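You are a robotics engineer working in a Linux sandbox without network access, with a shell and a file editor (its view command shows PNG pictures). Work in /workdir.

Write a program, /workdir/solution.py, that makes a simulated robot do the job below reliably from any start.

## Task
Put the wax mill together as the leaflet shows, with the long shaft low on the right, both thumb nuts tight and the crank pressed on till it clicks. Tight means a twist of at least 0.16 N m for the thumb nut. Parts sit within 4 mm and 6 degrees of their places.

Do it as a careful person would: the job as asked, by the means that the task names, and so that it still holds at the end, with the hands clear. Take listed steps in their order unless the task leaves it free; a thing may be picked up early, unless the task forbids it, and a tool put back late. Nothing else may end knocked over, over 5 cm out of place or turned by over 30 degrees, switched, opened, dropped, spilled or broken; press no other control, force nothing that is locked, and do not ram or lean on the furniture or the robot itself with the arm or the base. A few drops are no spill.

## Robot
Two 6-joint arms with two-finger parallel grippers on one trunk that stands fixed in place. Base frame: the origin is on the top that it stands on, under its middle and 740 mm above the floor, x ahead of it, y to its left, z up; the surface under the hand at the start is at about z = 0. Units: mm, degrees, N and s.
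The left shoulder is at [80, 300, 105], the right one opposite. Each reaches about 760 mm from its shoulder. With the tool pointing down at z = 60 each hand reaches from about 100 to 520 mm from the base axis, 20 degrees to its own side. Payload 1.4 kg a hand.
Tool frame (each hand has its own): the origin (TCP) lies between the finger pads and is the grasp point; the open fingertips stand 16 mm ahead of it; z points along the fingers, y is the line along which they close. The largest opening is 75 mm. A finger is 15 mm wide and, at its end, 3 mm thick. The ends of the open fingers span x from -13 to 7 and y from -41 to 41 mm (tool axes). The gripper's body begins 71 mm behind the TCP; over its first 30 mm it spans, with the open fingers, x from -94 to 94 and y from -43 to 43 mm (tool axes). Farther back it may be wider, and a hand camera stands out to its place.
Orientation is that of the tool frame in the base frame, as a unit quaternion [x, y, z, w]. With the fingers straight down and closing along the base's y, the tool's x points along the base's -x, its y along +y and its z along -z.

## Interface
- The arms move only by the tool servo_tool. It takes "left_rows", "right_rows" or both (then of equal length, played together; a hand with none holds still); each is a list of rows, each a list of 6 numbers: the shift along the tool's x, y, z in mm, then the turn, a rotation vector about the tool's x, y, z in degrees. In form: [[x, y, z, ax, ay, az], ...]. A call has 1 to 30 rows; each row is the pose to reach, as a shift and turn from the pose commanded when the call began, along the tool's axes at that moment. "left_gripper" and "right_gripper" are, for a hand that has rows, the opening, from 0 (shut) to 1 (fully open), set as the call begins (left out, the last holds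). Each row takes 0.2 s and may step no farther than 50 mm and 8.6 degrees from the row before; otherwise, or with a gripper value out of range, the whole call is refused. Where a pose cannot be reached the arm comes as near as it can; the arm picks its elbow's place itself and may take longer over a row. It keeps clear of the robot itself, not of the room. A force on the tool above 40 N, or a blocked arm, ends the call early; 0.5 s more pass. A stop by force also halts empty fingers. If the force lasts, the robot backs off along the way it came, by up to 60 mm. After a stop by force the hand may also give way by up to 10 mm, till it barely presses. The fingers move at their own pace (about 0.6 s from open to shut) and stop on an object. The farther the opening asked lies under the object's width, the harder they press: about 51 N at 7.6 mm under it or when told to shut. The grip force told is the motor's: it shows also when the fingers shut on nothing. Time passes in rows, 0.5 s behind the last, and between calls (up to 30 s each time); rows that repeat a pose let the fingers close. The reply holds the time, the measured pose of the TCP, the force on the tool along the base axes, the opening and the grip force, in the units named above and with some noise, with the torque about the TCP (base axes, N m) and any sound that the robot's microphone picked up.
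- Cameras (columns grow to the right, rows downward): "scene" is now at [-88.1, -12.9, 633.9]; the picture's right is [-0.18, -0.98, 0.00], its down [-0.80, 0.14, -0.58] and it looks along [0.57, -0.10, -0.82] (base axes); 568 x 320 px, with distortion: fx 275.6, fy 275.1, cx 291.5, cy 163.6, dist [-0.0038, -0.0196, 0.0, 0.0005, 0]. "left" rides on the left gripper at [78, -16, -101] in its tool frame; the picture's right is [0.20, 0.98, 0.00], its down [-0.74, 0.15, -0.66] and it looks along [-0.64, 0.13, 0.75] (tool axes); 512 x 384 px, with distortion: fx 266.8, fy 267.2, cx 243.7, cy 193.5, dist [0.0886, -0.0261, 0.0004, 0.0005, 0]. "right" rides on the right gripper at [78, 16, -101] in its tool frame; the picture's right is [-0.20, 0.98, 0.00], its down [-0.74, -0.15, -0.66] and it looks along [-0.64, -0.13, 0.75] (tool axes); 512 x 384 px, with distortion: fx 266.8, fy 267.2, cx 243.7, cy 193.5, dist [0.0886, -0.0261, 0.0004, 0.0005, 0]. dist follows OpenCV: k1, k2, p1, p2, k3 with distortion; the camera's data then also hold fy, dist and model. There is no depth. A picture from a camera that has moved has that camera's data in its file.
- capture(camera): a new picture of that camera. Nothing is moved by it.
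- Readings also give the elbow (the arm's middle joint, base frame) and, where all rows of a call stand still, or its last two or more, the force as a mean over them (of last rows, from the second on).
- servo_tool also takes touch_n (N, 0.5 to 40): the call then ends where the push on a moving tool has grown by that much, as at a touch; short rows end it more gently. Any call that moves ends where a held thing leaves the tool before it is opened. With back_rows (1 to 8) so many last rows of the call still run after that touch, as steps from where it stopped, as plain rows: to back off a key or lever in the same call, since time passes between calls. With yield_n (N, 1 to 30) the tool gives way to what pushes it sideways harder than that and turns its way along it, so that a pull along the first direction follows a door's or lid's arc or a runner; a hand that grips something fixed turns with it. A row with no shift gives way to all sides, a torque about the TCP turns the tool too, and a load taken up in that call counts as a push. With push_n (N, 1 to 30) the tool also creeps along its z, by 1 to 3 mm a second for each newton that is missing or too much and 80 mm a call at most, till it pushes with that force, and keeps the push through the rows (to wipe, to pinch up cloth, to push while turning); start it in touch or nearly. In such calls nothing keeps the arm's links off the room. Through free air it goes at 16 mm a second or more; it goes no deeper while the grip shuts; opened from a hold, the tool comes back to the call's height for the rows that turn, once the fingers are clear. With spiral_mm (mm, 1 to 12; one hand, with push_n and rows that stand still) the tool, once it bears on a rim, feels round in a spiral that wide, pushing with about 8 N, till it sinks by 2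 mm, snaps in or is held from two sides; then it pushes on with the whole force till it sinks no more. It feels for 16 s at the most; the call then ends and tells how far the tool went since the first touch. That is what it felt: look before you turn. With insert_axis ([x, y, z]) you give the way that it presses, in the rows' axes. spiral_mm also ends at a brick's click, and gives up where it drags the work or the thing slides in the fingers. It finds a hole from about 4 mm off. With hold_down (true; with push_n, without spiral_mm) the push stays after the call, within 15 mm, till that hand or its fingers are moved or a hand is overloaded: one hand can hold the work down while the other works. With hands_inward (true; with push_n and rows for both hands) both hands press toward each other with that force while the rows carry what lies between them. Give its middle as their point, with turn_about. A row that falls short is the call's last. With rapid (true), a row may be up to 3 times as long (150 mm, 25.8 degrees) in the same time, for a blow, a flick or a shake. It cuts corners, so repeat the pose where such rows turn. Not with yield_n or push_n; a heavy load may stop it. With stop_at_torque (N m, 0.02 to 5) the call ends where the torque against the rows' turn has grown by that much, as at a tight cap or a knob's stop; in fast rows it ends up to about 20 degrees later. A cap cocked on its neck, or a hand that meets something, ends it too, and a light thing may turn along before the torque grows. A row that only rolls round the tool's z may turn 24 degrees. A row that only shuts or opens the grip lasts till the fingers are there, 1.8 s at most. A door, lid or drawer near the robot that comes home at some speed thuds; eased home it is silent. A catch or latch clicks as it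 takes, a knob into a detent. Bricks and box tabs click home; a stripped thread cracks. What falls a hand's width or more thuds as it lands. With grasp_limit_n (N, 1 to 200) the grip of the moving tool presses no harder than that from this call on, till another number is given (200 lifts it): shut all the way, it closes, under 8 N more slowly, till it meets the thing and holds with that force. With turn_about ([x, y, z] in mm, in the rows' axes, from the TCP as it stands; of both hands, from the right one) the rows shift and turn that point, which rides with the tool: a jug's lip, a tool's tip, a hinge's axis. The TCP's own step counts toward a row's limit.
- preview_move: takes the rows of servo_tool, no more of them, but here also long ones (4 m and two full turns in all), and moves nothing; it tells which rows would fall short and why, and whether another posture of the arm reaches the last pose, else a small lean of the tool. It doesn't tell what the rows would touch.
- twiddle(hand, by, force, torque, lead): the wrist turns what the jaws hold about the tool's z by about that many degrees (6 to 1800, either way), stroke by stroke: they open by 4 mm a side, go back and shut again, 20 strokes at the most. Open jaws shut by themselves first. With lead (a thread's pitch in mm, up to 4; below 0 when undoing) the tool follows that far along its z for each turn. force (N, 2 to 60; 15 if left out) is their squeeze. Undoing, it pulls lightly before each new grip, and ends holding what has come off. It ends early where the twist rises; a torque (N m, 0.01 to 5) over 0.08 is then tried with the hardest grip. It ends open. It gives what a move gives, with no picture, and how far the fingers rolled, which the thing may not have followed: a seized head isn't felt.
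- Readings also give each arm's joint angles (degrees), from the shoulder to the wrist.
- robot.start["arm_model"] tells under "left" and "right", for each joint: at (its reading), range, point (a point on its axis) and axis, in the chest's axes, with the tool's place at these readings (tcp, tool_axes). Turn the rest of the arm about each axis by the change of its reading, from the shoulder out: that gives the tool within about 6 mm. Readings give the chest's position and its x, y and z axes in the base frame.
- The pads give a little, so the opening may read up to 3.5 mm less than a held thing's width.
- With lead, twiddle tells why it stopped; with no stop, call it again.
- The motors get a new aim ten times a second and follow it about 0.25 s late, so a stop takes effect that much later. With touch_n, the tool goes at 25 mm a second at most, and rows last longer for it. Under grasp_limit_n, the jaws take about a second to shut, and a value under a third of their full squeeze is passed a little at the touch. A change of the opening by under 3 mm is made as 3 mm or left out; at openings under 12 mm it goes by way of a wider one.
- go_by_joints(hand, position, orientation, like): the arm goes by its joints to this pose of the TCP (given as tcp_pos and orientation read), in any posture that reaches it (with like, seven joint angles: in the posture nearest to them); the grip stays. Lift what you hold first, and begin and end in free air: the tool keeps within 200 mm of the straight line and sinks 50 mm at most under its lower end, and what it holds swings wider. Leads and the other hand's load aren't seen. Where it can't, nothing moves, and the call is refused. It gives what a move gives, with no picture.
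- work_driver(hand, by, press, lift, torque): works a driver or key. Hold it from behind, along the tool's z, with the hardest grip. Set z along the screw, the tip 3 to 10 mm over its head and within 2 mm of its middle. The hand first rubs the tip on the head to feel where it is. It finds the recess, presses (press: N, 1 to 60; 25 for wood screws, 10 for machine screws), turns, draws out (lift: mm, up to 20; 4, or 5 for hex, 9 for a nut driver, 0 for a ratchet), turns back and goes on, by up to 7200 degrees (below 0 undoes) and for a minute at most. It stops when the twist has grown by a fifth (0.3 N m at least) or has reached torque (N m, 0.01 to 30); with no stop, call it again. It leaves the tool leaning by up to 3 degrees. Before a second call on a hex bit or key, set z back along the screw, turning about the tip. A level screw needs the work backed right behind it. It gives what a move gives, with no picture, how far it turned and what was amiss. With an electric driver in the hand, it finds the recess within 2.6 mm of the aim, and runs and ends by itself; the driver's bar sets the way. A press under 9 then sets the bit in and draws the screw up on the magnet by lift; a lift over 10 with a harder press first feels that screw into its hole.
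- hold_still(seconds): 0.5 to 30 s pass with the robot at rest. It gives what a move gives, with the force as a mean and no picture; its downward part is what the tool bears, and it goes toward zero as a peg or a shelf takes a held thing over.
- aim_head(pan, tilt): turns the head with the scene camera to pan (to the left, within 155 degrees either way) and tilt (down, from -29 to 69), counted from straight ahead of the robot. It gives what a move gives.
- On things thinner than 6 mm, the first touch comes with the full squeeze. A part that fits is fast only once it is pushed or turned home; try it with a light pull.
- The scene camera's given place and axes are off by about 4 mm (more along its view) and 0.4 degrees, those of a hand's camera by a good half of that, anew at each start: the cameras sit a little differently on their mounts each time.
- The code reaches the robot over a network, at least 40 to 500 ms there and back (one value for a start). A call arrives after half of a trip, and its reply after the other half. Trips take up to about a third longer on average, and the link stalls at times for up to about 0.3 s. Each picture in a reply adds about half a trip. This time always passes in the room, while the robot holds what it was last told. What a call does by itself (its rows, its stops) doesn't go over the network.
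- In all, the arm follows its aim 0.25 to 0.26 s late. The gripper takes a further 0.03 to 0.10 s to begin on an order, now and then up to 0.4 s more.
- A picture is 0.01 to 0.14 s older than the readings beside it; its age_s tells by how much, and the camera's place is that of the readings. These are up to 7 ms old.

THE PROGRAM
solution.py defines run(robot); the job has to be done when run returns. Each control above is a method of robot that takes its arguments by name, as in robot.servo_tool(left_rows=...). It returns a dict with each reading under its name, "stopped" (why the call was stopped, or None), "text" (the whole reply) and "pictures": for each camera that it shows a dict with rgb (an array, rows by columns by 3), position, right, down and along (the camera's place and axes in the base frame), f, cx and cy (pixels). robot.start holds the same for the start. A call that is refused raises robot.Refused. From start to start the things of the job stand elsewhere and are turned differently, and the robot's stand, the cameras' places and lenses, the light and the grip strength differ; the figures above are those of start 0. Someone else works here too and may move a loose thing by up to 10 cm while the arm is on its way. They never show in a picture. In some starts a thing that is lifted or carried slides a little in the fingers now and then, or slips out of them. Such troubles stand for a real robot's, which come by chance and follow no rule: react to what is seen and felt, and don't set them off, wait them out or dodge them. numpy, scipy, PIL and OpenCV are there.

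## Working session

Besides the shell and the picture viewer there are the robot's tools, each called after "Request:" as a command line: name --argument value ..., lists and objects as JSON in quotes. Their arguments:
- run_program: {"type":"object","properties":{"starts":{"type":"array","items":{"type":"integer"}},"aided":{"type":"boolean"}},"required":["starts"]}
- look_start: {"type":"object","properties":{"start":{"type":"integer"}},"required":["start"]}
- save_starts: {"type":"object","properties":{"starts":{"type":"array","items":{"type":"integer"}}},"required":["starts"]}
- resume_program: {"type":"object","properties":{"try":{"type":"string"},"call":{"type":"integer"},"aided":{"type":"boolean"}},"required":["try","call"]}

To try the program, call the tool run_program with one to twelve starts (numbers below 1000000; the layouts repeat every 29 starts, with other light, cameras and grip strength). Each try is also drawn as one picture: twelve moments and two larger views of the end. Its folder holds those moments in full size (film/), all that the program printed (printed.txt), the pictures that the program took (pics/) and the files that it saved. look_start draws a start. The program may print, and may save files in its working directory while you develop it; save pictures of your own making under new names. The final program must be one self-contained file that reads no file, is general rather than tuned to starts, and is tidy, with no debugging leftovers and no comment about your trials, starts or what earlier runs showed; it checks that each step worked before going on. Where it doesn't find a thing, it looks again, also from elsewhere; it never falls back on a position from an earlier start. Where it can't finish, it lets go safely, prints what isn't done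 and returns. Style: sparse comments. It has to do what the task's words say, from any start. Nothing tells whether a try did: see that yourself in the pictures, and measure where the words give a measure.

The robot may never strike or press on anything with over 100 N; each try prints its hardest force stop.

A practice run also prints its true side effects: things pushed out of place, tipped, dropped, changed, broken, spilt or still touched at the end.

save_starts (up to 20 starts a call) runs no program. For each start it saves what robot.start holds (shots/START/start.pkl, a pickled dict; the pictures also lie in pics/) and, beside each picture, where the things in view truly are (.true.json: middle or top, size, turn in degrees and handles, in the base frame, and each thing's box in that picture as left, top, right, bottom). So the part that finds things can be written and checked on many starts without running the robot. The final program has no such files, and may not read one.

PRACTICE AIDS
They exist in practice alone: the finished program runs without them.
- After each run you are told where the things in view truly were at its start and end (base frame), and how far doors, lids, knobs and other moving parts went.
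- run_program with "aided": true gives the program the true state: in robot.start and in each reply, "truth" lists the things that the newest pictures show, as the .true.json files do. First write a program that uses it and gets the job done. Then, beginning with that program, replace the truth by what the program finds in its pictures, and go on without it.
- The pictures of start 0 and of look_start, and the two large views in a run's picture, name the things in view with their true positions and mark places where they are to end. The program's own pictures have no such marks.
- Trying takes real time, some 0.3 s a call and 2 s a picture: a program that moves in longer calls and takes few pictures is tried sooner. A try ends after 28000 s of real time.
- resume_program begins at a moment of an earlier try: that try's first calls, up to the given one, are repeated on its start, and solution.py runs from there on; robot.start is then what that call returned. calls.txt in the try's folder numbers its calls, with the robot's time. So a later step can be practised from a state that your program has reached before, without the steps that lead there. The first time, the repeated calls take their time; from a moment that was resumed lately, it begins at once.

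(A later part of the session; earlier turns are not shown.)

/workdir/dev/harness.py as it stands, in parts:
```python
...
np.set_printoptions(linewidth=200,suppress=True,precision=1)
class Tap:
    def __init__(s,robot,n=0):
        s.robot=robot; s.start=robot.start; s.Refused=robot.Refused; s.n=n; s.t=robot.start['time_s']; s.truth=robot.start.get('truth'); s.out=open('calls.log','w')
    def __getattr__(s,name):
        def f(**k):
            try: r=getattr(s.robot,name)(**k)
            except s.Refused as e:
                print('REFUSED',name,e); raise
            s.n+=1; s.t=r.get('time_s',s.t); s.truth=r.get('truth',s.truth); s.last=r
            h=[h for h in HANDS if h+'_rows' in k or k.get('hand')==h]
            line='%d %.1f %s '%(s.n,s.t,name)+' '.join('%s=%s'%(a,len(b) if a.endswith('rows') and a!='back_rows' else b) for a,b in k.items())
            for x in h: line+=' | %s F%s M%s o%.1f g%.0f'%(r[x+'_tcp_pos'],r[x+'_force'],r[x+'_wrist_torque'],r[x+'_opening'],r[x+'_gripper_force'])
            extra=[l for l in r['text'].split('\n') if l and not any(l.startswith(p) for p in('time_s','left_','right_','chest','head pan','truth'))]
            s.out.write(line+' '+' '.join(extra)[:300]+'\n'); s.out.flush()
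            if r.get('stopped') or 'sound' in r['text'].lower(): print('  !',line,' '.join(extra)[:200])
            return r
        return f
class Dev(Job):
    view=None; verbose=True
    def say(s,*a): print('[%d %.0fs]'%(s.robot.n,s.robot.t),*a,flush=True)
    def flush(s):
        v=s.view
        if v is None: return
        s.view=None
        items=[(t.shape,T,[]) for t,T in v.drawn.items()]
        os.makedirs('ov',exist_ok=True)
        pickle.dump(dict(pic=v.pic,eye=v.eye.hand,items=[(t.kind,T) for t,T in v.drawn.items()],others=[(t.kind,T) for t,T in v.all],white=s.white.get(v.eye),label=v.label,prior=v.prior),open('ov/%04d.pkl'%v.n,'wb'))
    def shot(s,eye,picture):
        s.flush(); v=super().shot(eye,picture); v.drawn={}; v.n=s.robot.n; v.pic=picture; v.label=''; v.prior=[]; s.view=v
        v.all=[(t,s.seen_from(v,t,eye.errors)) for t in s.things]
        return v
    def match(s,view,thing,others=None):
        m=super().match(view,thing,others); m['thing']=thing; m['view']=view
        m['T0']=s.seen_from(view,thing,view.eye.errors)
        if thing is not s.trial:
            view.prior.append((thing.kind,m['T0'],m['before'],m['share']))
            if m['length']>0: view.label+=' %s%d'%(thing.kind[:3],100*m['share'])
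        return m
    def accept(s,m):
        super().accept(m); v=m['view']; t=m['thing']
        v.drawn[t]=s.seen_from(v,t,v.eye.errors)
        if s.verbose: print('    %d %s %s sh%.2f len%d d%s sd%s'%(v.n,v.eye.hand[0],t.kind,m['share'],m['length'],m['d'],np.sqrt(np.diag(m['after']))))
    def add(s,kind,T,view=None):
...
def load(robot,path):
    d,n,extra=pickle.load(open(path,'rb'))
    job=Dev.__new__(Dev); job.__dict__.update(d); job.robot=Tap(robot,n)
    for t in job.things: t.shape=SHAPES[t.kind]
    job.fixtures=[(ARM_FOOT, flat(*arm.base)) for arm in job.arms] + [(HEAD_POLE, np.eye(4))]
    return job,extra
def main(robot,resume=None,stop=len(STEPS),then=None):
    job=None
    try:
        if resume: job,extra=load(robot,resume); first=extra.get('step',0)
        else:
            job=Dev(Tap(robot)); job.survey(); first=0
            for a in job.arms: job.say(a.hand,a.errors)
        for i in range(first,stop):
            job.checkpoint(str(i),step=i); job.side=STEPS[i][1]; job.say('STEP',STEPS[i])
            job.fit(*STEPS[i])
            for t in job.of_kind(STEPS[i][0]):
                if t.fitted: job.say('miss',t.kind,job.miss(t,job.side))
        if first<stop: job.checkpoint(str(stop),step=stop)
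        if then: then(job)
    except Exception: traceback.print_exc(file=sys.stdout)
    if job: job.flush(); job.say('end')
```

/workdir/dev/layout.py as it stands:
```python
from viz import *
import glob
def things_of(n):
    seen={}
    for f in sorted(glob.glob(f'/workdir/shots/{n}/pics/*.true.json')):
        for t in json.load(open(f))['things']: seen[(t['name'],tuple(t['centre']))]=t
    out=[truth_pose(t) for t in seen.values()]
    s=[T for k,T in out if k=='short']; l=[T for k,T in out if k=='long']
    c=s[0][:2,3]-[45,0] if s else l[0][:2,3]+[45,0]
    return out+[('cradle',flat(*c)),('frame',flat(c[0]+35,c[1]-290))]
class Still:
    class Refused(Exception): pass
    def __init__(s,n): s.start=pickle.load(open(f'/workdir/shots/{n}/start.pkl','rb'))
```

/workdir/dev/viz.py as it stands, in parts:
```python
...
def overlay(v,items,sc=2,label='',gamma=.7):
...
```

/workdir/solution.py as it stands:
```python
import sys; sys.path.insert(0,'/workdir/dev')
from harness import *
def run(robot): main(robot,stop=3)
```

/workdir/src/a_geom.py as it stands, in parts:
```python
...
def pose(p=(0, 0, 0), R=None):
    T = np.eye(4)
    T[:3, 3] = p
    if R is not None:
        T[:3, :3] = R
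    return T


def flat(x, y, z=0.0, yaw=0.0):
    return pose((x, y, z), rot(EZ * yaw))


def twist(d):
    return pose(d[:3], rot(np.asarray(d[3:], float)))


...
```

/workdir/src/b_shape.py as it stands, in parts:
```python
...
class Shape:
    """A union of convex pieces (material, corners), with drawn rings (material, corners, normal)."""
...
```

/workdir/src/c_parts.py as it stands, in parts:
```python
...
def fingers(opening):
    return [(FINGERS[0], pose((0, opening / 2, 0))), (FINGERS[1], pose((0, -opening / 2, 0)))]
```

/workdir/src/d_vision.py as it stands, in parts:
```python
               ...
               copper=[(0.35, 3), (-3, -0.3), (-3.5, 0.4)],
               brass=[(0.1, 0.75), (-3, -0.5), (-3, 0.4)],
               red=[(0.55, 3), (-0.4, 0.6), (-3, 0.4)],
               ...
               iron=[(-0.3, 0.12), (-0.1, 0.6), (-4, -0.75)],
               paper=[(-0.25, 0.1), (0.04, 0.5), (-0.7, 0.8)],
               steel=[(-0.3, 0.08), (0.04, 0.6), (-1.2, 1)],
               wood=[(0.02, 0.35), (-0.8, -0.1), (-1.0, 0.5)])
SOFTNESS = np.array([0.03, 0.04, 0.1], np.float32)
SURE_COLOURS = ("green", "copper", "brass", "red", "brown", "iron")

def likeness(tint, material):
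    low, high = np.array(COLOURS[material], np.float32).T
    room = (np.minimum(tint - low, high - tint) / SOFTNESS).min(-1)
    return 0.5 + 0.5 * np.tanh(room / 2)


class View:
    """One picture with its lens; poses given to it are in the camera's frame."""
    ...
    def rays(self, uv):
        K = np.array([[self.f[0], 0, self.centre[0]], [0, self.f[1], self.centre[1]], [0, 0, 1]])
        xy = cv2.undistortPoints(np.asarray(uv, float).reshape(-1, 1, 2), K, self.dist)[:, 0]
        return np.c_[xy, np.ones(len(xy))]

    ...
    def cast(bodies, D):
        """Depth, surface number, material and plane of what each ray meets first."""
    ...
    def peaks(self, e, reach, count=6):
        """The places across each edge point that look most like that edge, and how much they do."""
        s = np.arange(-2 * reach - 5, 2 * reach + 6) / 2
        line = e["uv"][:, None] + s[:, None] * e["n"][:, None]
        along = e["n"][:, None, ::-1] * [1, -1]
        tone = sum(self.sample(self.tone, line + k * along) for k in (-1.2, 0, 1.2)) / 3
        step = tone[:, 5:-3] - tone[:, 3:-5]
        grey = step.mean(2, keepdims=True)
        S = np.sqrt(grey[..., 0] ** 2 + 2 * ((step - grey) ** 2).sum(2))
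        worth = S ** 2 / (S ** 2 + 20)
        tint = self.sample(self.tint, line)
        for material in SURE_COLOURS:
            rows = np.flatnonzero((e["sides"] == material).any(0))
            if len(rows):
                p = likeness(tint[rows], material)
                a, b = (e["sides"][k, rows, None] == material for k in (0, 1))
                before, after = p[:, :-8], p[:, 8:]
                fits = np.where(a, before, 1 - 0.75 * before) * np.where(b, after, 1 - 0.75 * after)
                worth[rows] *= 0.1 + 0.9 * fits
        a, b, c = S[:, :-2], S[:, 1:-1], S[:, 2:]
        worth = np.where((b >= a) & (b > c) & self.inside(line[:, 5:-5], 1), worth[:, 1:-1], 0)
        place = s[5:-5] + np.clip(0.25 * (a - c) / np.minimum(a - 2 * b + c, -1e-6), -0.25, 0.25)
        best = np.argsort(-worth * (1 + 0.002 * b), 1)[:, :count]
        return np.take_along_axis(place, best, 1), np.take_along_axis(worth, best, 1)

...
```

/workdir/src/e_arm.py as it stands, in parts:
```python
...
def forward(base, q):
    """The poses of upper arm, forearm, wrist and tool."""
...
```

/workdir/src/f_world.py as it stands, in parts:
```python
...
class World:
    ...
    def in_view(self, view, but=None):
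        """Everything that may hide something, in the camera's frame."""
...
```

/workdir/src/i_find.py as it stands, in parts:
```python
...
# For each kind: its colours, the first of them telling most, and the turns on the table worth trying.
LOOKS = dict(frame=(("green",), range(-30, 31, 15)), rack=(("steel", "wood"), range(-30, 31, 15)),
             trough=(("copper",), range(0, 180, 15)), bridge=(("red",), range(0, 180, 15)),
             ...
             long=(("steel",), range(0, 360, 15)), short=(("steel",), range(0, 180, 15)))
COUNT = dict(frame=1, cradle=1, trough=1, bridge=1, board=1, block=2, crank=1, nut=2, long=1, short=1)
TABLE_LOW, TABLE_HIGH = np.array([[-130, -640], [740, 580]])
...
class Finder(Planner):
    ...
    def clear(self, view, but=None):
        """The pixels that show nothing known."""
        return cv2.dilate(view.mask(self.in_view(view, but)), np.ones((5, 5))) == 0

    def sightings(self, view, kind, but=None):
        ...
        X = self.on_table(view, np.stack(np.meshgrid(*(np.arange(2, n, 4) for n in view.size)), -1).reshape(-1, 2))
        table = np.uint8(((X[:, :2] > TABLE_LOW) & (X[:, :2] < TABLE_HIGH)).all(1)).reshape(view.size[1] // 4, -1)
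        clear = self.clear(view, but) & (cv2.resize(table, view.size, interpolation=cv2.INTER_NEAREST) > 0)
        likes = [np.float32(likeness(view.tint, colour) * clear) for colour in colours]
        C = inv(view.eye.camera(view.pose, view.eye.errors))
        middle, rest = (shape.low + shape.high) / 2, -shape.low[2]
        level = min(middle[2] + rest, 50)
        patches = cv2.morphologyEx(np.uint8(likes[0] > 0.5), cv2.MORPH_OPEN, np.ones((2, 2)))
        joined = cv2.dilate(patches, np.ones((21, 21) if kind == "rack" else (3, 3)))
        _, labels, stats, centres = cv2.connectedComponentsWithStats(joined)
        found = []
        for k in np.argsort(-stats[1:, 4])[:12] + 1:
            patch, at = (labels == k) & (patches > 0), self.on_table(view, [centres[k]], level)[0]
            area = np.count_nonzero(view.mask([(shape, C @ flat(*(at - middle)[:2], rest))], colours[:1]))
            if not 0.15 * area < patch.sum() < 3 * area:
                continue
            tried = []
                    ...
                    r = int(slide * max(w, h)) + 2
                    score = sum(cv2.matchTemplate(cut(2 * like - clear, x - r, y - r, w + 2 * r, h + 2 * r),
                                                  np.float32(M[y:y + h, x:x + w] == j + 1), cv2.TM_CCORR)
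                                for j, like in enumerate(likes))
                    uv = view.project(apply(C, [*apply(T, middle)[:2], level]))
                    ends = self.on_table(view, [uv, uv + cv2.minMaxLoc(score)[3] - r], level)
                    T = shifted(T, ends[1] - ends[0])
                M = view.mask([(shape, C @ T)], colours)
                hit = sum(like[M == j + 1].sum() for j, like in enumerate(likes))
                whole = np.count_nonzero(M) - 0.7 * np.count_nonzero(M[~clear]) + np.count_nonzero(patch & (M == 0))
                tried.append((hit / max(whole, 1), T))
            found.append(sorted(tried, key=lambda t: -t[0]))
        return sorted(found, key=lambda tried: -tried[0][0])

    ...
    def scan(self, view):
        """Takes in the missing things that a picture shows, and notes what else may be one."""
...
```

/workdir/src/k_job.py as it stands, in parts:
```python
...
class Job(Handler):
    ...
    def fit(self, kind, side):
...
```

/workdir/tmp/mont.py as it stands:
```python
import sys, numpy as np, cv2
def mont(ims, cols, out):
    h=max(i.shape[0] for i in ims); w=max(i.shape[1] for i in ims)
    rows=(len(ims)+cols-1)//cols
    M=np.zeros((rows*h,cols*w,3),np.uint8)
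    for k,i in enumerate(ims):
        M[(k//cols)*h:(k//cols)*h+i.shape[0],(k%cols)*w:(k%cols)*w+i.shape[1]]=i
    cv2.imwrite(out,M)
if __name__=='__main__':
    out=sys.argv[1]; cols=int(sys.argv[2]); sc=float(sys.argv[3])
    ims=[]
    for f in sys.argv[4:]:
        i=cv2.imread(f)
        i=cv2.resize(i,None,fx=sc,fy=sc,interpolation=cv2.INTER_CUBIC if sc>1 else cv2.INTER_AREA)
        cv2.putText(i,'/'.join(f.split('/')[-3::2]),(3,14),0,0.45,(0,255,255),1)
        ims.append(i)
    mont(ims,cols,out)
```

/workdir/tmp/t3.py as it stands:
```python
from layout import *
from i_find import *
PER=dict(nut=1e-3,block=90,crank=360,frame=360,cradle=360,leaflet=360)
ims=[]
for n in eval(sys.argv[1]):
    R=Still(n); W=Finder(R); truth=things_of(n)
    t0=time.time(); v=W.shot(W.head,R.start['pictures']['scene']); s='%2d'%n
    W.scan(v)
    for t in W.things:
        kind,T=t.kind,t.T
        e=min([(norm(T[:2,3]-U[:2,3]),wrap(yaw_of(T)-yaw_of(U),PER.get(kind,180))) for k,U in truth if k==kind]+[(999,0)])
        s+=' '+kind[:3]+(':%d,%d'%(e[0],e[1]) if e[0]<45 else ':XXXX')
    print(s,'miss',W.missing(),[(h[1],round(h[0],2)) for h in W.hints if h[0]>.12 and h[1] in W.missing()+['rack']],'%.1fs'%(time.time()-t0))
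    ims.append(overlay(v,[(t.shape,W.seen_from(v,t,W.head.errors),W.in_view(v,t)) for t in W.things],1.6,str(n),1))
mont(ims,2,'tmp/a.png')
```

View /workdir/tmp/b.png

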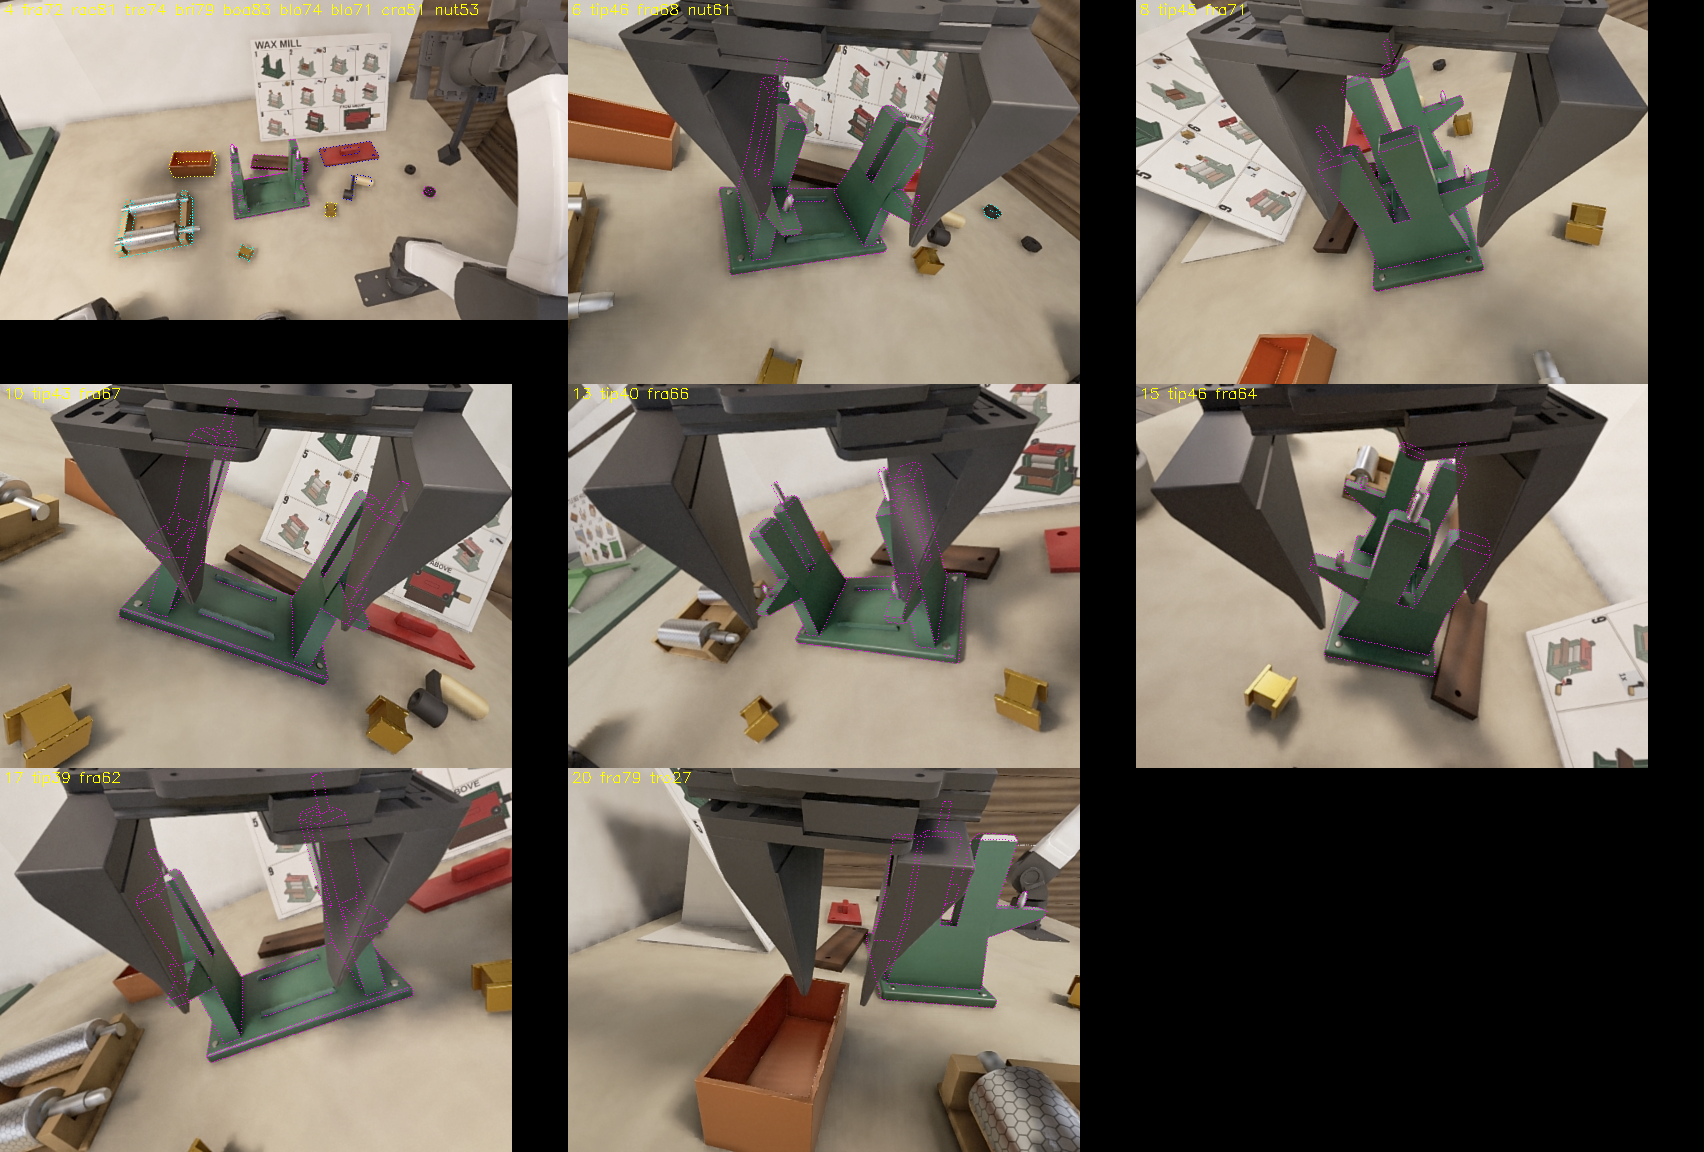

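View /workdir/tmp/a.png

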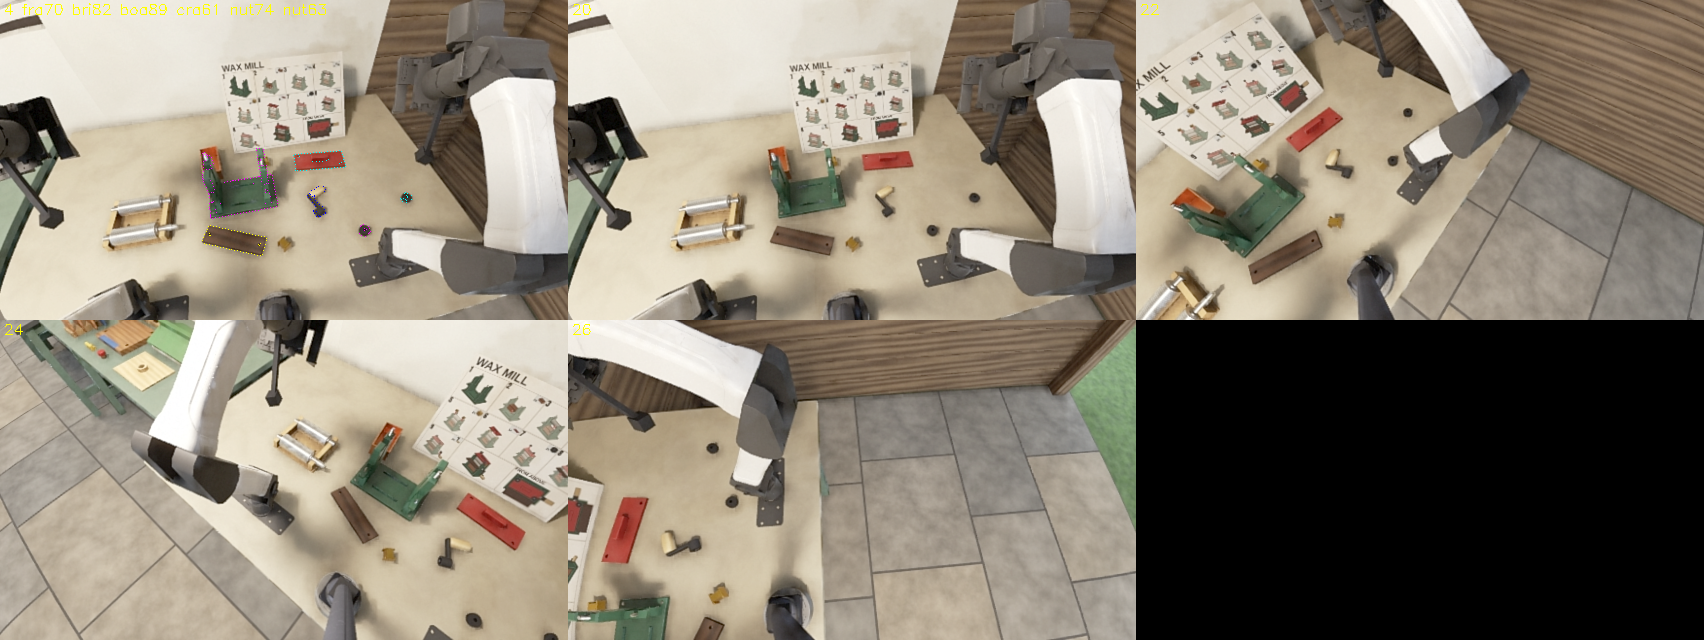

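```bash
cd /workdir; python3 - <<'E'
p='dev/harness.py'; s=open(p).read()
s=s.replace("view.prior.append((thing.kind,m['T0'],m['before'],m['share']))","view.prior.append((thing.kind,m['T0'],m['before'],m['share'],[(NAME[id(a)],T) for a,T in (s.in_view(view,thing) if others is None else others) if id(a) in NAME]))")
s=s.replace("class Tap:","from viz import NAMED\nNAME={id(v):k for k,v in NAMED.items()}\nclass Tap:")
s=s.replace("if s.verbose: print('    %d","if s.verbose: s.log('    %d")
s=s.replace("    def say(s,*a): print('[%d %.0fs]'%(s.robot.n,s.robot.t),*a,flush=True)","""    def log(s,*a):
        with open('log.txt','a') as f: print(*a,file=f)
    def say(s,*a): s.log('[%d %.0fs]'%(s.robot.n,s.robot.t),*a)
    def tell(s,*a): s.say(*a); print('[%d %.0fs]'%(s.robot.n,s.robot.t),*a,flush=True)""")
s=s.replace("job.say('miss'","job.tell('miss'").replace("job.say('end')","job.tell('end')")
s=s.replace("white=s.white.get(v.eye),","white=s.white.get(v.eye),state=v.state,")
s=s.replace("        v.all=[","        v.state=pickle.dumps({k:x for k,x in s.__dict__.items() if k not in('robot','view')}) if True else None\n        v.all=[")
s=s.replace("class Tap:","""def _named(k): return NAMED[k]
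Shape.__reduce__=lambda s:(_named,(NAME[id(s)],))
class Tap:""")
s=s.replace("""    for t in job.things: t.shape=SHAPES[t.kind]
    job.fixtures=[(ARM_FOOT, flat(*arm.base)) for arm in job.arms] + [(HEAD_POLE, np.eye(4))]
""","")
s+='''
class Quiet:
    n=0;t=0
def replay(run,n):
    """world state before picture n of a run, and that picture's view"""
    d=pickle.load(open(glob.glob('/workdir/runs/%s*/ov/%04d.pkl'%(run,n))[0],'rb'))
    W=Job.__new__(Job); W.__dict__.update(pickle.loads(d['state']))
    eye=W.head if d['eye']=='scene' else W.arms[HANDS.index(d['eye'])]
    return W,W.shot(eye,d['pic']),d
'''
open(p,'w').write(s)
p='dev/viz.py'; s=open(p).read()
s+='''
NAMED=dict(SHAPES,f0=FINGERS[0],f1=FINGERS[1],palm=PALM,hl=HAND['left'],hr=HAND['right'],l0=LINKS[0],l1=LINKS[1],l2=LINKS[2],foot=ARM_FOOT,pole=HEAD_POLE)
'''
open(p,'w').write(s)
E
cat > tmp/t5.py <<'E'
from viz import *
d=pickle.load(open('runs/009_start0/ov/0020.pkl','rb')); v=View(d['pic']); v.tint-=d['white']
k,T,cov,sh=d['prior'][1]; print(k,np.sqrt(np.diag(cov)),sh)
mount=pose((78,-16,-101),np.c_[[.2,.98,0],[-.74,.15,-.66],[-.64,.13,.75]])
oth=[(s,inv(mount)@U) for s,U in fingers(27)]
r=v.fit(SHAPES[k],T,cov,oth); print(r[0],r[2:])
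r2=v.fit(SHAPES[k],T,cov*9,oth); print(r2[0],r2[2:])
ims=[overlay(v,[(SHAPES[k],T,oth),(SHAPES[k],T@twist(r2[0]),oth)],1.6)]
PAL=dict(green=(0,255,0),copper=(0,120,255),brass=(0,255,255),red=(0,0,255),brown=(128,0,128),iron=(255,0,0),steel=(255,255,255),wood=(100,200,200))
def cmap(v,sc):
    c=np.zeros(v.rgb.shape,np.uint8)
    for k,col in PAL.items(): c[likeness(v.tint,k)>.5]=col
    if v.size[0]==512: c=c[::-1,::-1]
    return cv2.resize(c,None,fx=sc,fy=sc,interpolation=0)
ims.append(cmap(v,1.6))
d=pickle.load(open('runs/009_start2/ov/0004.pkl','rb')); v=View(d['pic']); v.tint-=d['white']
ims+=[overlay(v,[],1.6,gamma=1),cmap(v,1.6)]
print(v.tint[200:240:3,130],v.rgb[200:240:3,130])
mont(ims,2,'tmp/a.png')
E
./py tmp/t5.py
```

```text
trough [1.76 1.64 1.09 0.3  0.25 1.46] 0.27668910316186657
[ 0.17  1.63 -1.32  0.11 -0.23  0.03] (np.float64(0.2774017982674696), 1241.4837735307337)
[-1.24  3.72 -3.87  0.2  -0.52 -0.43] (np.float64(0.33136818562497583), 1246.3333195210882)
[[-0.04  0.09  0.08]
 [-0.04  0.11 -0.08]
 [-0.08  0.18  0.37]
 [-0.06  0.16 -0.12]
 [ 0.06  0.01 -0.31]
 [ 0.19 -0.25 -0.48]
 [ 0.19 -0.27 -0.4 ]
 [ 0.16 -0.25 -0.26]
 [ 0.12 -0.2  -0.29]
 [-0.01  0.07 -0.02]
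 [-0.03  0.09 -0.11]
 [-0.08  0.17  0.35]
 [-0.07  0.16  0.03]
 [-0.03  0.09 -0.07]] [[194. 184. 165.]
 [157. 149. 135.]
 [255. 254. 247.]
 [146. 141. 134.]
 [139. 119.  97.]
 [135.  99.  58.]
 [157. 118.  73.]
 [174. 134.  83.]
 [169. 137.  91.]
 [184. 170. 149.]
 [152. 141. 124.]
 [252. 249. 242.]
 [165. 160. 153.]
 [169. 160. 142.]]
```

View /workdir/tmp/a.png

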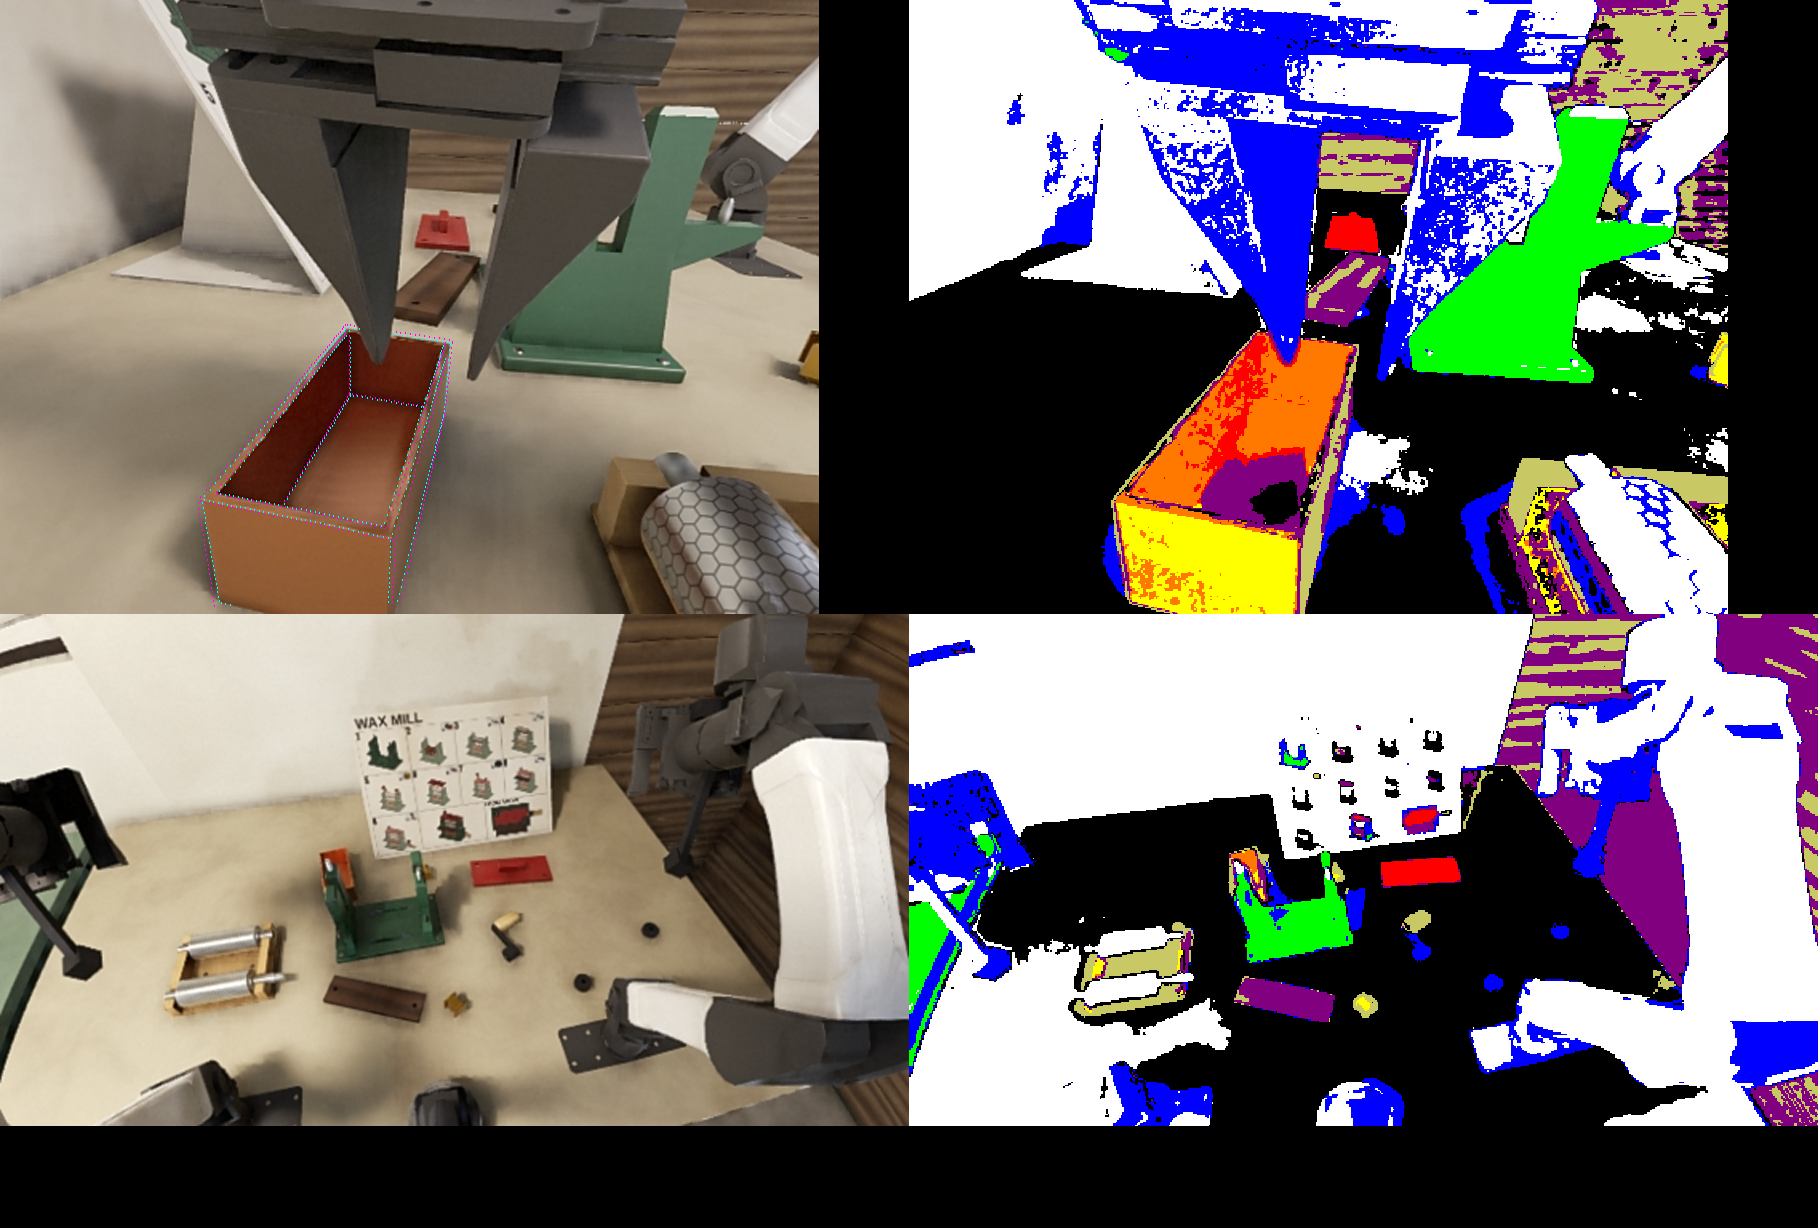

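```bash
cd /workdir; cat > tmp/cstat.py <<'E'
from layout import *
import glob,collections
S=collections.defaultdict(list)
for f in sorted(glob.glob('runs/0*/ov/*.pkl')):
    if int(f[5:8])<int(sys.argv[1]): continue
    d=pickle.load(open(f,'rb')); v=View(d['pic'])
    if d['white'] is None: continue
    v.tint-=d['white']
    items=[(SHAPES[k],T) for k,T in d['items'] if k!='tips']+([(SHAPES['trough'],d['prior'][1][1])] if f.endswith('009_start0/ov/0020.pkl') else [])
    if not items: continue
    uv=np.stack(np.meshgrid(*(np.arange(1,n,2) for n in v.size)),-1)
    oth=[(SHAPES[k],T) for k,T in d['others'] if not any(k==kk and norm(T[:3,3]-U[:3,3])<30 for kk,U in d['items']) and k!='trough']
    if d['eye']!='scene':
        s=1 if d['eye']=='left' else -1
        mount=pose((78,-16*s,-101),np.c_[[.2*s,.98,0],[-.74,.15*s,-.66],[-.64,.13*s,.75]])
        oth+=[(sh,inv(mount)@U) for o in (0,20,40,60,75) for sh,U in fingers(o)]+[(PALM,inv(mount))]
    dep,surf,mat,_=v.cast(items+oth,v.rays(uv.reshape(-1,2)))
    mat=np.where(surf<1000*len(items),mat,'').reshape(uv.shape[:2])
    for m in np.unique(mat):
        if m=='' : continue
        M=np.uint8(mat==m); M=cv2.erode(M,np.ones((2,2) if d['eye']=='scene' else (3,3)))>0
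        t=v.tint[1::2,1::2][M]
        if len(t)>5: S[m,d['eye']=='scene'].append(t[np.random.randint(len(t),size=200)])
for k in sorted(S):
    t=np.vstack(S[k]); print(k[0],'scene' if k[1] else 'hand',len(S[k]),*[np.percentile(t[:,i],[3,10,50,90,97]) for i in range(3)])
E
./py tmp/cstat.py 9
```

```text
brass hand 1 [0.21 0.23 0.3  0.35 0.53] [-1.54 -1.13 -0.99 -0.65 -0.59] [-1.73 -1.38 -0.98 -0.69 -0.66]
brass scene 1 [0.2  0.2  0.27 0.33 0.34] [-1.06 -1.05 -0.88 -0.54 -0.37] [-1.22 -1.1  -0.92 -0.8  -0.74]
brown scene 2 [0.12 0.2  0.29 0.34 0.4 ] [-0.41 -0.21 -0.15 -0.08 -0.06] [-2.18 -1.54 -1.27 -1.07 -0.96]
copper hand 2 [0.28 0.44 0.56 1.39 1.61] [-0.82 -0.73 -0.5  -0.27 -0.18] [-2.54 -2.1  -1.09 -0.66 -0.55]
copper scene 1 [0.29 0.46 0.69 1.23 1.73] [-1.1  -1.03 -0.68 -0.34 -0.21] [-2.25 -1.8  -1.59 -1.06 -0.86]
green hand 13 [-0.72 -0.61 -0.49 -0.35 -0.27] [-0.27 -0.21 -0.13 -0.04  0.01] [-2.39 -2.02 -1.22 -0.83 -0.65]
green scene 2 [-0.58 -0.54 -0.42 -0.27 -0.2 ] [-0.24 -0.17 -0.13 -0.07 -0.03] [-1.91 -1.66 -1.08 -0.82 -0.74]
iron hand 1 [-0.03 -0.01  0.    0.04  0.05] [0.08 0.09 0.13 0.16 0.17] [-1.95 -1.85 -1.68 -1.56 -1.52]
iron scene 2 [0.01 0.02 0.06 0.11 0.14] [-0.09 -0.05  0.05  0.11  0.13] [-2.12 -2.03 -1.53 -1.05 -0.97]
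red scene 2 [0.45 0.85 1.11 1.29 1.4 ] [-0.16 -0.11 -0.02  0.03  0.08] [-1.51 -1.34 -1.08 -0.88 -0.77]
wood scene 2 [-0.07 -0.03  0.08  0.23  0.28] [-0.44 -0.32 -0.18  0.11  0.17] [-1.54 -0.85 -0.3   0.05  0.17]
```

```bash
cd /workdir; python3 - <<'E'
p='src/d_vision.py'; s=open(p).read()
s=s.replace('''                p = likeness(tint[rows], material)
''','''                p = likeness(tint[rows], material)
                pale = np.maximum(p, likeness(tint[rows] * PALLOR, material))
''')
s=s.replace('''                before, after = p[:, :-8], p[:, 8:]
                fits = np.where(a, before, 1 - 0.75 * before) * np.where(b, after, 1 - 0.75 * after)
''','''                fits = np.where(a, pale[:, :-8], 1 - 0.75 * p[:, :-8]) * np.where(b, pale[:, 8:], 1 - 0.75 * p[:, 8:])
''')
s=s.replace("SURE_COLOURS =","PALLOR = np.array([2.2, 2.2, 1], np.float32)\nSURE_COLOURS =")
s=s.replace("brass=[(0.1, 0.75), (-3, -0.5), (-3, 0.4)]","brass=[(0.08, 0.75), (-3, -0.38), (-3, 0.4)]")
s=s.replace("               paper=[(-0.25, 0.1), (0.04, 0.5), (-0.7, 0.8)],\n","")
s=s.replace("wood=[(0.02, 0.35), (-0.8, -0.1), (-1.0, 0.5)]","wood=[(0.02, 0.45), (-0.8, -0.1), (-1.3, 0.5)]")
open(p,'w').write(s)
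p='src/i_find.py'; s=open(p).read()
s=s.replace('rack=(("steel", "wood"),','rack=(("wood", "steel"),')
s=s.replace('''COUNT = dict(frame=1, cradle=1, trough=1, bridge=1, board=1, block=2, crank=1, nut=2, long=1, short=1)''','''COUNT = dict(frame=1, trough=1, bridge=1, board=1, cradle=1, crank=1, block=2, nut=2, long=1, short=1)''')
s=s.replace('np.ones((21, 21) if kind == "rack" else (3, 3))','np.ones((11, 11) if kind == "rack" else (3, 3))')
open(p,'w').write(s)
E
./py tmp/t5.py | head -3; ./py tmp/t3.py "range(20)" | sed 's/np.float64//g' | cut -c1-250; cat > tmp/t6.py <<'E'
from layout import *
from i_find import *
for run,n,calls in (('009_start2',2,(4,20,22,24)),('009_start0',0,(4,))):
  for c in calls:
    d=pickle.load(open('runs/%s/ov/%04d.pkl'%(run,c),'rb')); W=Finder(Still(n))
    for a in W.arms: a.read=forward(a.base,a.parked)[0]
    v=W.shot(W.head,d['pic']); W.scan(v)
    print(run,c,[(t.kind,t.T[:2,3].round()) for t in W.things],[(h[1],round(float(h[0]),2)) for h in W.hints if h[0]>.1])
E
./py tmp/t6.py | sed 's/array//g'
```

```text
trough [1.76 1.64 1.09 0.3  0.25 1.46] 0.27668910316186657
[-1.    3.44 -3.13  0.43 -0.44 -0.51] (np.float64(0.6161318559326329), 1241.4837735307337)
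[-1.29  3.72 -3.89  0.19 -0.5  -0.37] (np.float64(0.6350047665166618), 1241.4837735307337)
 0 lea:13,-5 fra:3,0 tro:3,-1 bri:4,0 boa:3,0 cra:4,0 lon:4,0 sho:4,0 blo:3,0 blo:4,1 miss ['crank', 'nut'] [('crank', (0.28)), ('crank', (0.18)), ('nut', (0.22)), ('nut', (0.16)), ('nut', (0.13))] 3.7s
 1 lea:12,1 fra:2,0 tro:1,0 bri:2,0 boa:1,0 cra:2,0 lon:2,0 sho:2,0 cra:1,0 blo:2,-2 miss ['block', 'nut'] [('nut', (0.25))] 2.9s
 2 lea:13,-1 fra:4,0 bri:2,0 boa:4,0 cra:5,0 lon:4,0 sho:5,0 cra:4,0 blo:3,0 nut:3,0 miss ['trough', 'block', 'nut'] [] 2.9s
 3 fra:4,0 tro:5,0 bri:3,0 boa:4,0 cra:4,0 lon:5,0 sho:4,0 cra:3,1 blo:2,-3 miss ['block', 'nut'] [('nut', (0.19)), ('nut', (0.13))] 2.7s
 4 fra:6,0 tro:6,0 boa:7,0 cra:5,0 blo:5,-3 blo:5,-1 nut:5,0 miss ['bridge', 'cradle', 'nut', 'long', 'short'] [('rack', (0.26)), ('nut', (0.12))] 3.1s
 5 lea:11,4 fra:1,0 tro:2,2 bri:2,0 boa:1,0 cra:0,3 blo:1,-7 blo:0,5 nut:0,0 miss ['cradle', 'nut', 'long', 'short'] [('rack', (0.33)), ('nut', (0.28)), ('nut', (0.23))] 3.0s
 6 fra:2,0 tro:5,1 boa:3,0 cra:3,0 lon:3,0 sho:3,0 cra:3,2 blo:3,4 nut:3,0 miss ['bridge', 'block', 'nut'] [('block', (0.32))] 2.4s
 7 lea:14,4 fra:2,0 tro:3,0 bri:3,0 boa:2,0 cra:2,0 lon:3,0 sho:3,0 cra:2,1 blo:3,6 blo:1,-9 miss ['nut'] [('nut', (0.24))] 3.3s
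 8 lea:6,8 fra:3,0 tro:4,0 bri:4,0 boa:4,0 cra:4,0 lon:3,0 sho:3,0 cra:10,6 blo:3,0 blo:4,1 miss ['nut'] [('nut', (0.25))] 3.5s
 9 fra:5,0 tro:5,1 boa:5,0 cra:3,0 lon:4,0 sho:4,0 cra:6,1 blo:4,0 blo:5,-4 miss ['bridge', 'nut'] [] 2.4s
10 lea:23,5 fra:4,0 tro:3,0 bri:4,0 boa:4,0 cra:4,0 lon:4,0 sho:4,0 cra:4,1 blo:5,-3 nut:5,0 miss ['block', 'nut'] [('nut', (0.15))] 3.0s
11 lea:9,-1 fra:2,0 tro:5,-1 bri:1,0 boa:3,0 cra:2,1 blo:0,1 blo:2,0 nut:2,0 nut:2,0 miss ['cradle', 'long', 'short'] [('rack', (0.28)), ('rack', (0.14))] 3.4s
12 lea:17,2 fra:5,0 tro:6,0 bri:10,0 boa:5,0 cra:16,1 blo:7,0 blo:8,3 nut:8,0 nut:10,0 miss ['cradle', 'long', 'short'] [('rack', (0.2))] 3.1s
13 fra:4,0 tro:8,0 bri:5,0 boa:6,0 blo:6,0 blo:6,4 miss ['cradle', 'crank', 'nut', 'long', 'short'] [('crank', (0.33)), ('crank', (0.24)), ('crank', (0.22)), ('crank', (0.19)), ('nut', (0.17))] 3.4s
14 lea:41,5 fra:3,0 bri:3,0 boa:4,0 cra:3,0 blo:4,7 blo:5,4 nut:4,0 nut:4,0 miss ['trough', 'cradle', 'long', 'short'] [('rack', (0.31))] 2.8s
15 lea:21,-11 fra:8,0 tro:11,0 bri:7,0 boa:10,0 cra:10,0 lon:10,0 sho:11,0 cra:8,0 blo:8,0 blo:9,-2 nut:6,0 miss ['nut'] [] 2.6s
16 fra:2,0 tro:0,1 bri:2,0 boa:1,0 cra:0,0 lon:0,0 sho:0,0 blo:0,2 blo:1,-1 nut:2,0 nut:1,0 miss ['crank'] [('crank', (0.16))] 2.9s
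17 fra:3,0 bri:4,0 boa:3,0 cra:0,0 lon:0,0 sho:0,0 blo:4,-3 blo:1,0 miss ['trough', 'crank', 'nut'] [('trough', (0.31)), ('crank', (0.25)), ('nut', (0.23)), ('nut', (0.12))] 3.0s
18 lea:10,-7 fra:2,0 tro:1,0 bri:3,0 boa:2,0 cra:2,0 lon:2,0 sho:2,0 cra:3,1 blo:2,-2 blo:2,2 nut:2,0 miss ['nut'] [] 2.7s
19 fra:9,0 tro:9,0 bri:9,0 boa:9,0 cra:8,0 lon:8,0 sho:8,0 blo:9,0 blo:8,-3 miss ['crank', 'nut'] [('crank', (0.3)), ('nut', (0.21)), ('nut', (0.21)), ('nut', (0.14))] 3.5s
009_start2 4 [('leaflet', ([ 618., -140.])), ('frame', ([349.,  46.])), ('bridge', ([ 440., -226.])), ('board', ([207.,  81.])), ('cradle', ([313., 336.])), ('long', ([268., 336.])), ('short', ([358., 336.])), ('crank', ([ 235., -158.])), ('block', ([163., -49.])), ('nut', ([ 159., -275.])), ('nut', ([ 233., -444.]))] [('board', 0.25), ('board', 0.16)]
009_start2 20 [('leaflet', ([ 618., -140.])), ('frame', ([349.,  46.])), ('bridge', ([ 439., -226.])), ('board', ([207.,  81.])), ('cradle', ([313., 335.])), ('long', ([268., 335.])), ('short', ([358., 335.])), ('crank', ([ 235., -158.])), ('block', ([163., -50.])), ('nut', ([ 158., -276.])), ('nut', ([ 233., -445.]))] [('board', 0.23), ('board', 0.15), ('crank', 0.17), ('crank', 0.12)]
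009_start2 22 [('leaflet', ([ 618., -140.])), ('frame', ([347.,  49.])), ('bridge', ([ 437., -224.])), ('board', ([205.,  83.])), ('cradle', ([300., 339.])), ('long', ([255., 339.])), ('short', ([345., 339.])), ('crank', ([ 233., -157.])), ('block', ([160., -47.])), ('block', ([460., -34.])), ('nut', ([ 156., -273.]))] [('trough', 0.25), ('board', 0.22), ('block', 0.25), ('nut', 0.29)]
009_start2 24 [('leaflet', ([ 610., -130.])), ('frame', ([349.,  48.])), ('bridge', ([ 439., -224.])), ('board', ([207.,  82.])), ('cradle', ([313., 336.])), ('long', ([268., 336.])), ('short', ([358., 336.])), ('crank', ([ 234., -458.])), ('block', ([164., -47.])), ('nut', ([ 159., -273.]))] [('crank', 0.16), ('crank', 0.13), ('nut', 0.23)]
009_start0 4 [('leaflet', ([ 634., -260.])), ('frame', ([347., -46.])), ('trough', ([482., 155.])), ('bridge', ([ 444., -310.])), ('board', ([448., -94.])), ('cradle', ([310., 245.])), ('long', ([265., 244.])), ('short', ([355., 245.])), ('crank', ([ 300., -243.])), ('block', ([ 256., -192.])), ('block', ([186.,  34.]))] [('nut', 0.33), ('nut', 0.27), ('nut', 0.15)]
```

```bash
cd /workdir; python3 - <<'E'
p='src/i_find.py'; s=open(p).read()
s=s.replace('''                hit = sum(like[M == j + 1].sum() for j, like in enumerate(likes))
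                whole = np.count_nonzero(M) - 0.7 * np.count_nonzero(M[~clear]) + np.count_nonzero(patch & (M == 0))
                tried.append((hit / max(whole, 1), T))
''','''                hit = np.array([like[M == j + 1].sum() for j, like in enumerate(likes)])
                whole = np.array([(0.3 + 0.7 * clear[M == j + 1]).sum() for j in range(len(likes))]) + 1
                tried.append((min(hit.sum() / (whole.sum() + (patch & (M == 0)).sum()), 1.6 * (hit / whole).min()), T))
''')
open(p,'w').write(s)
E
./py tmp/t6.py | sed 's/array//g' | grep " 24 "; sed -i 's/stop=3/stop=6/' solution.py
```

```text
009_start2 24 [('leaflet', ([ 610., -130.])), ('frame', ([349.,  48.])), ('bridge', ([ 440., -224.])), ('board', ([207.,  82.])), ('cradle', ([313., 336.])), ('long', ([268., 336.])), ('short', ([358., 336.])), ('crank', ([ 235., -156.])), ('block', ([164., -47.])), ('nut', ([ 233., -443.])), ('nut', ([ 160., -274.]))] [('crank', 0.1)]
```

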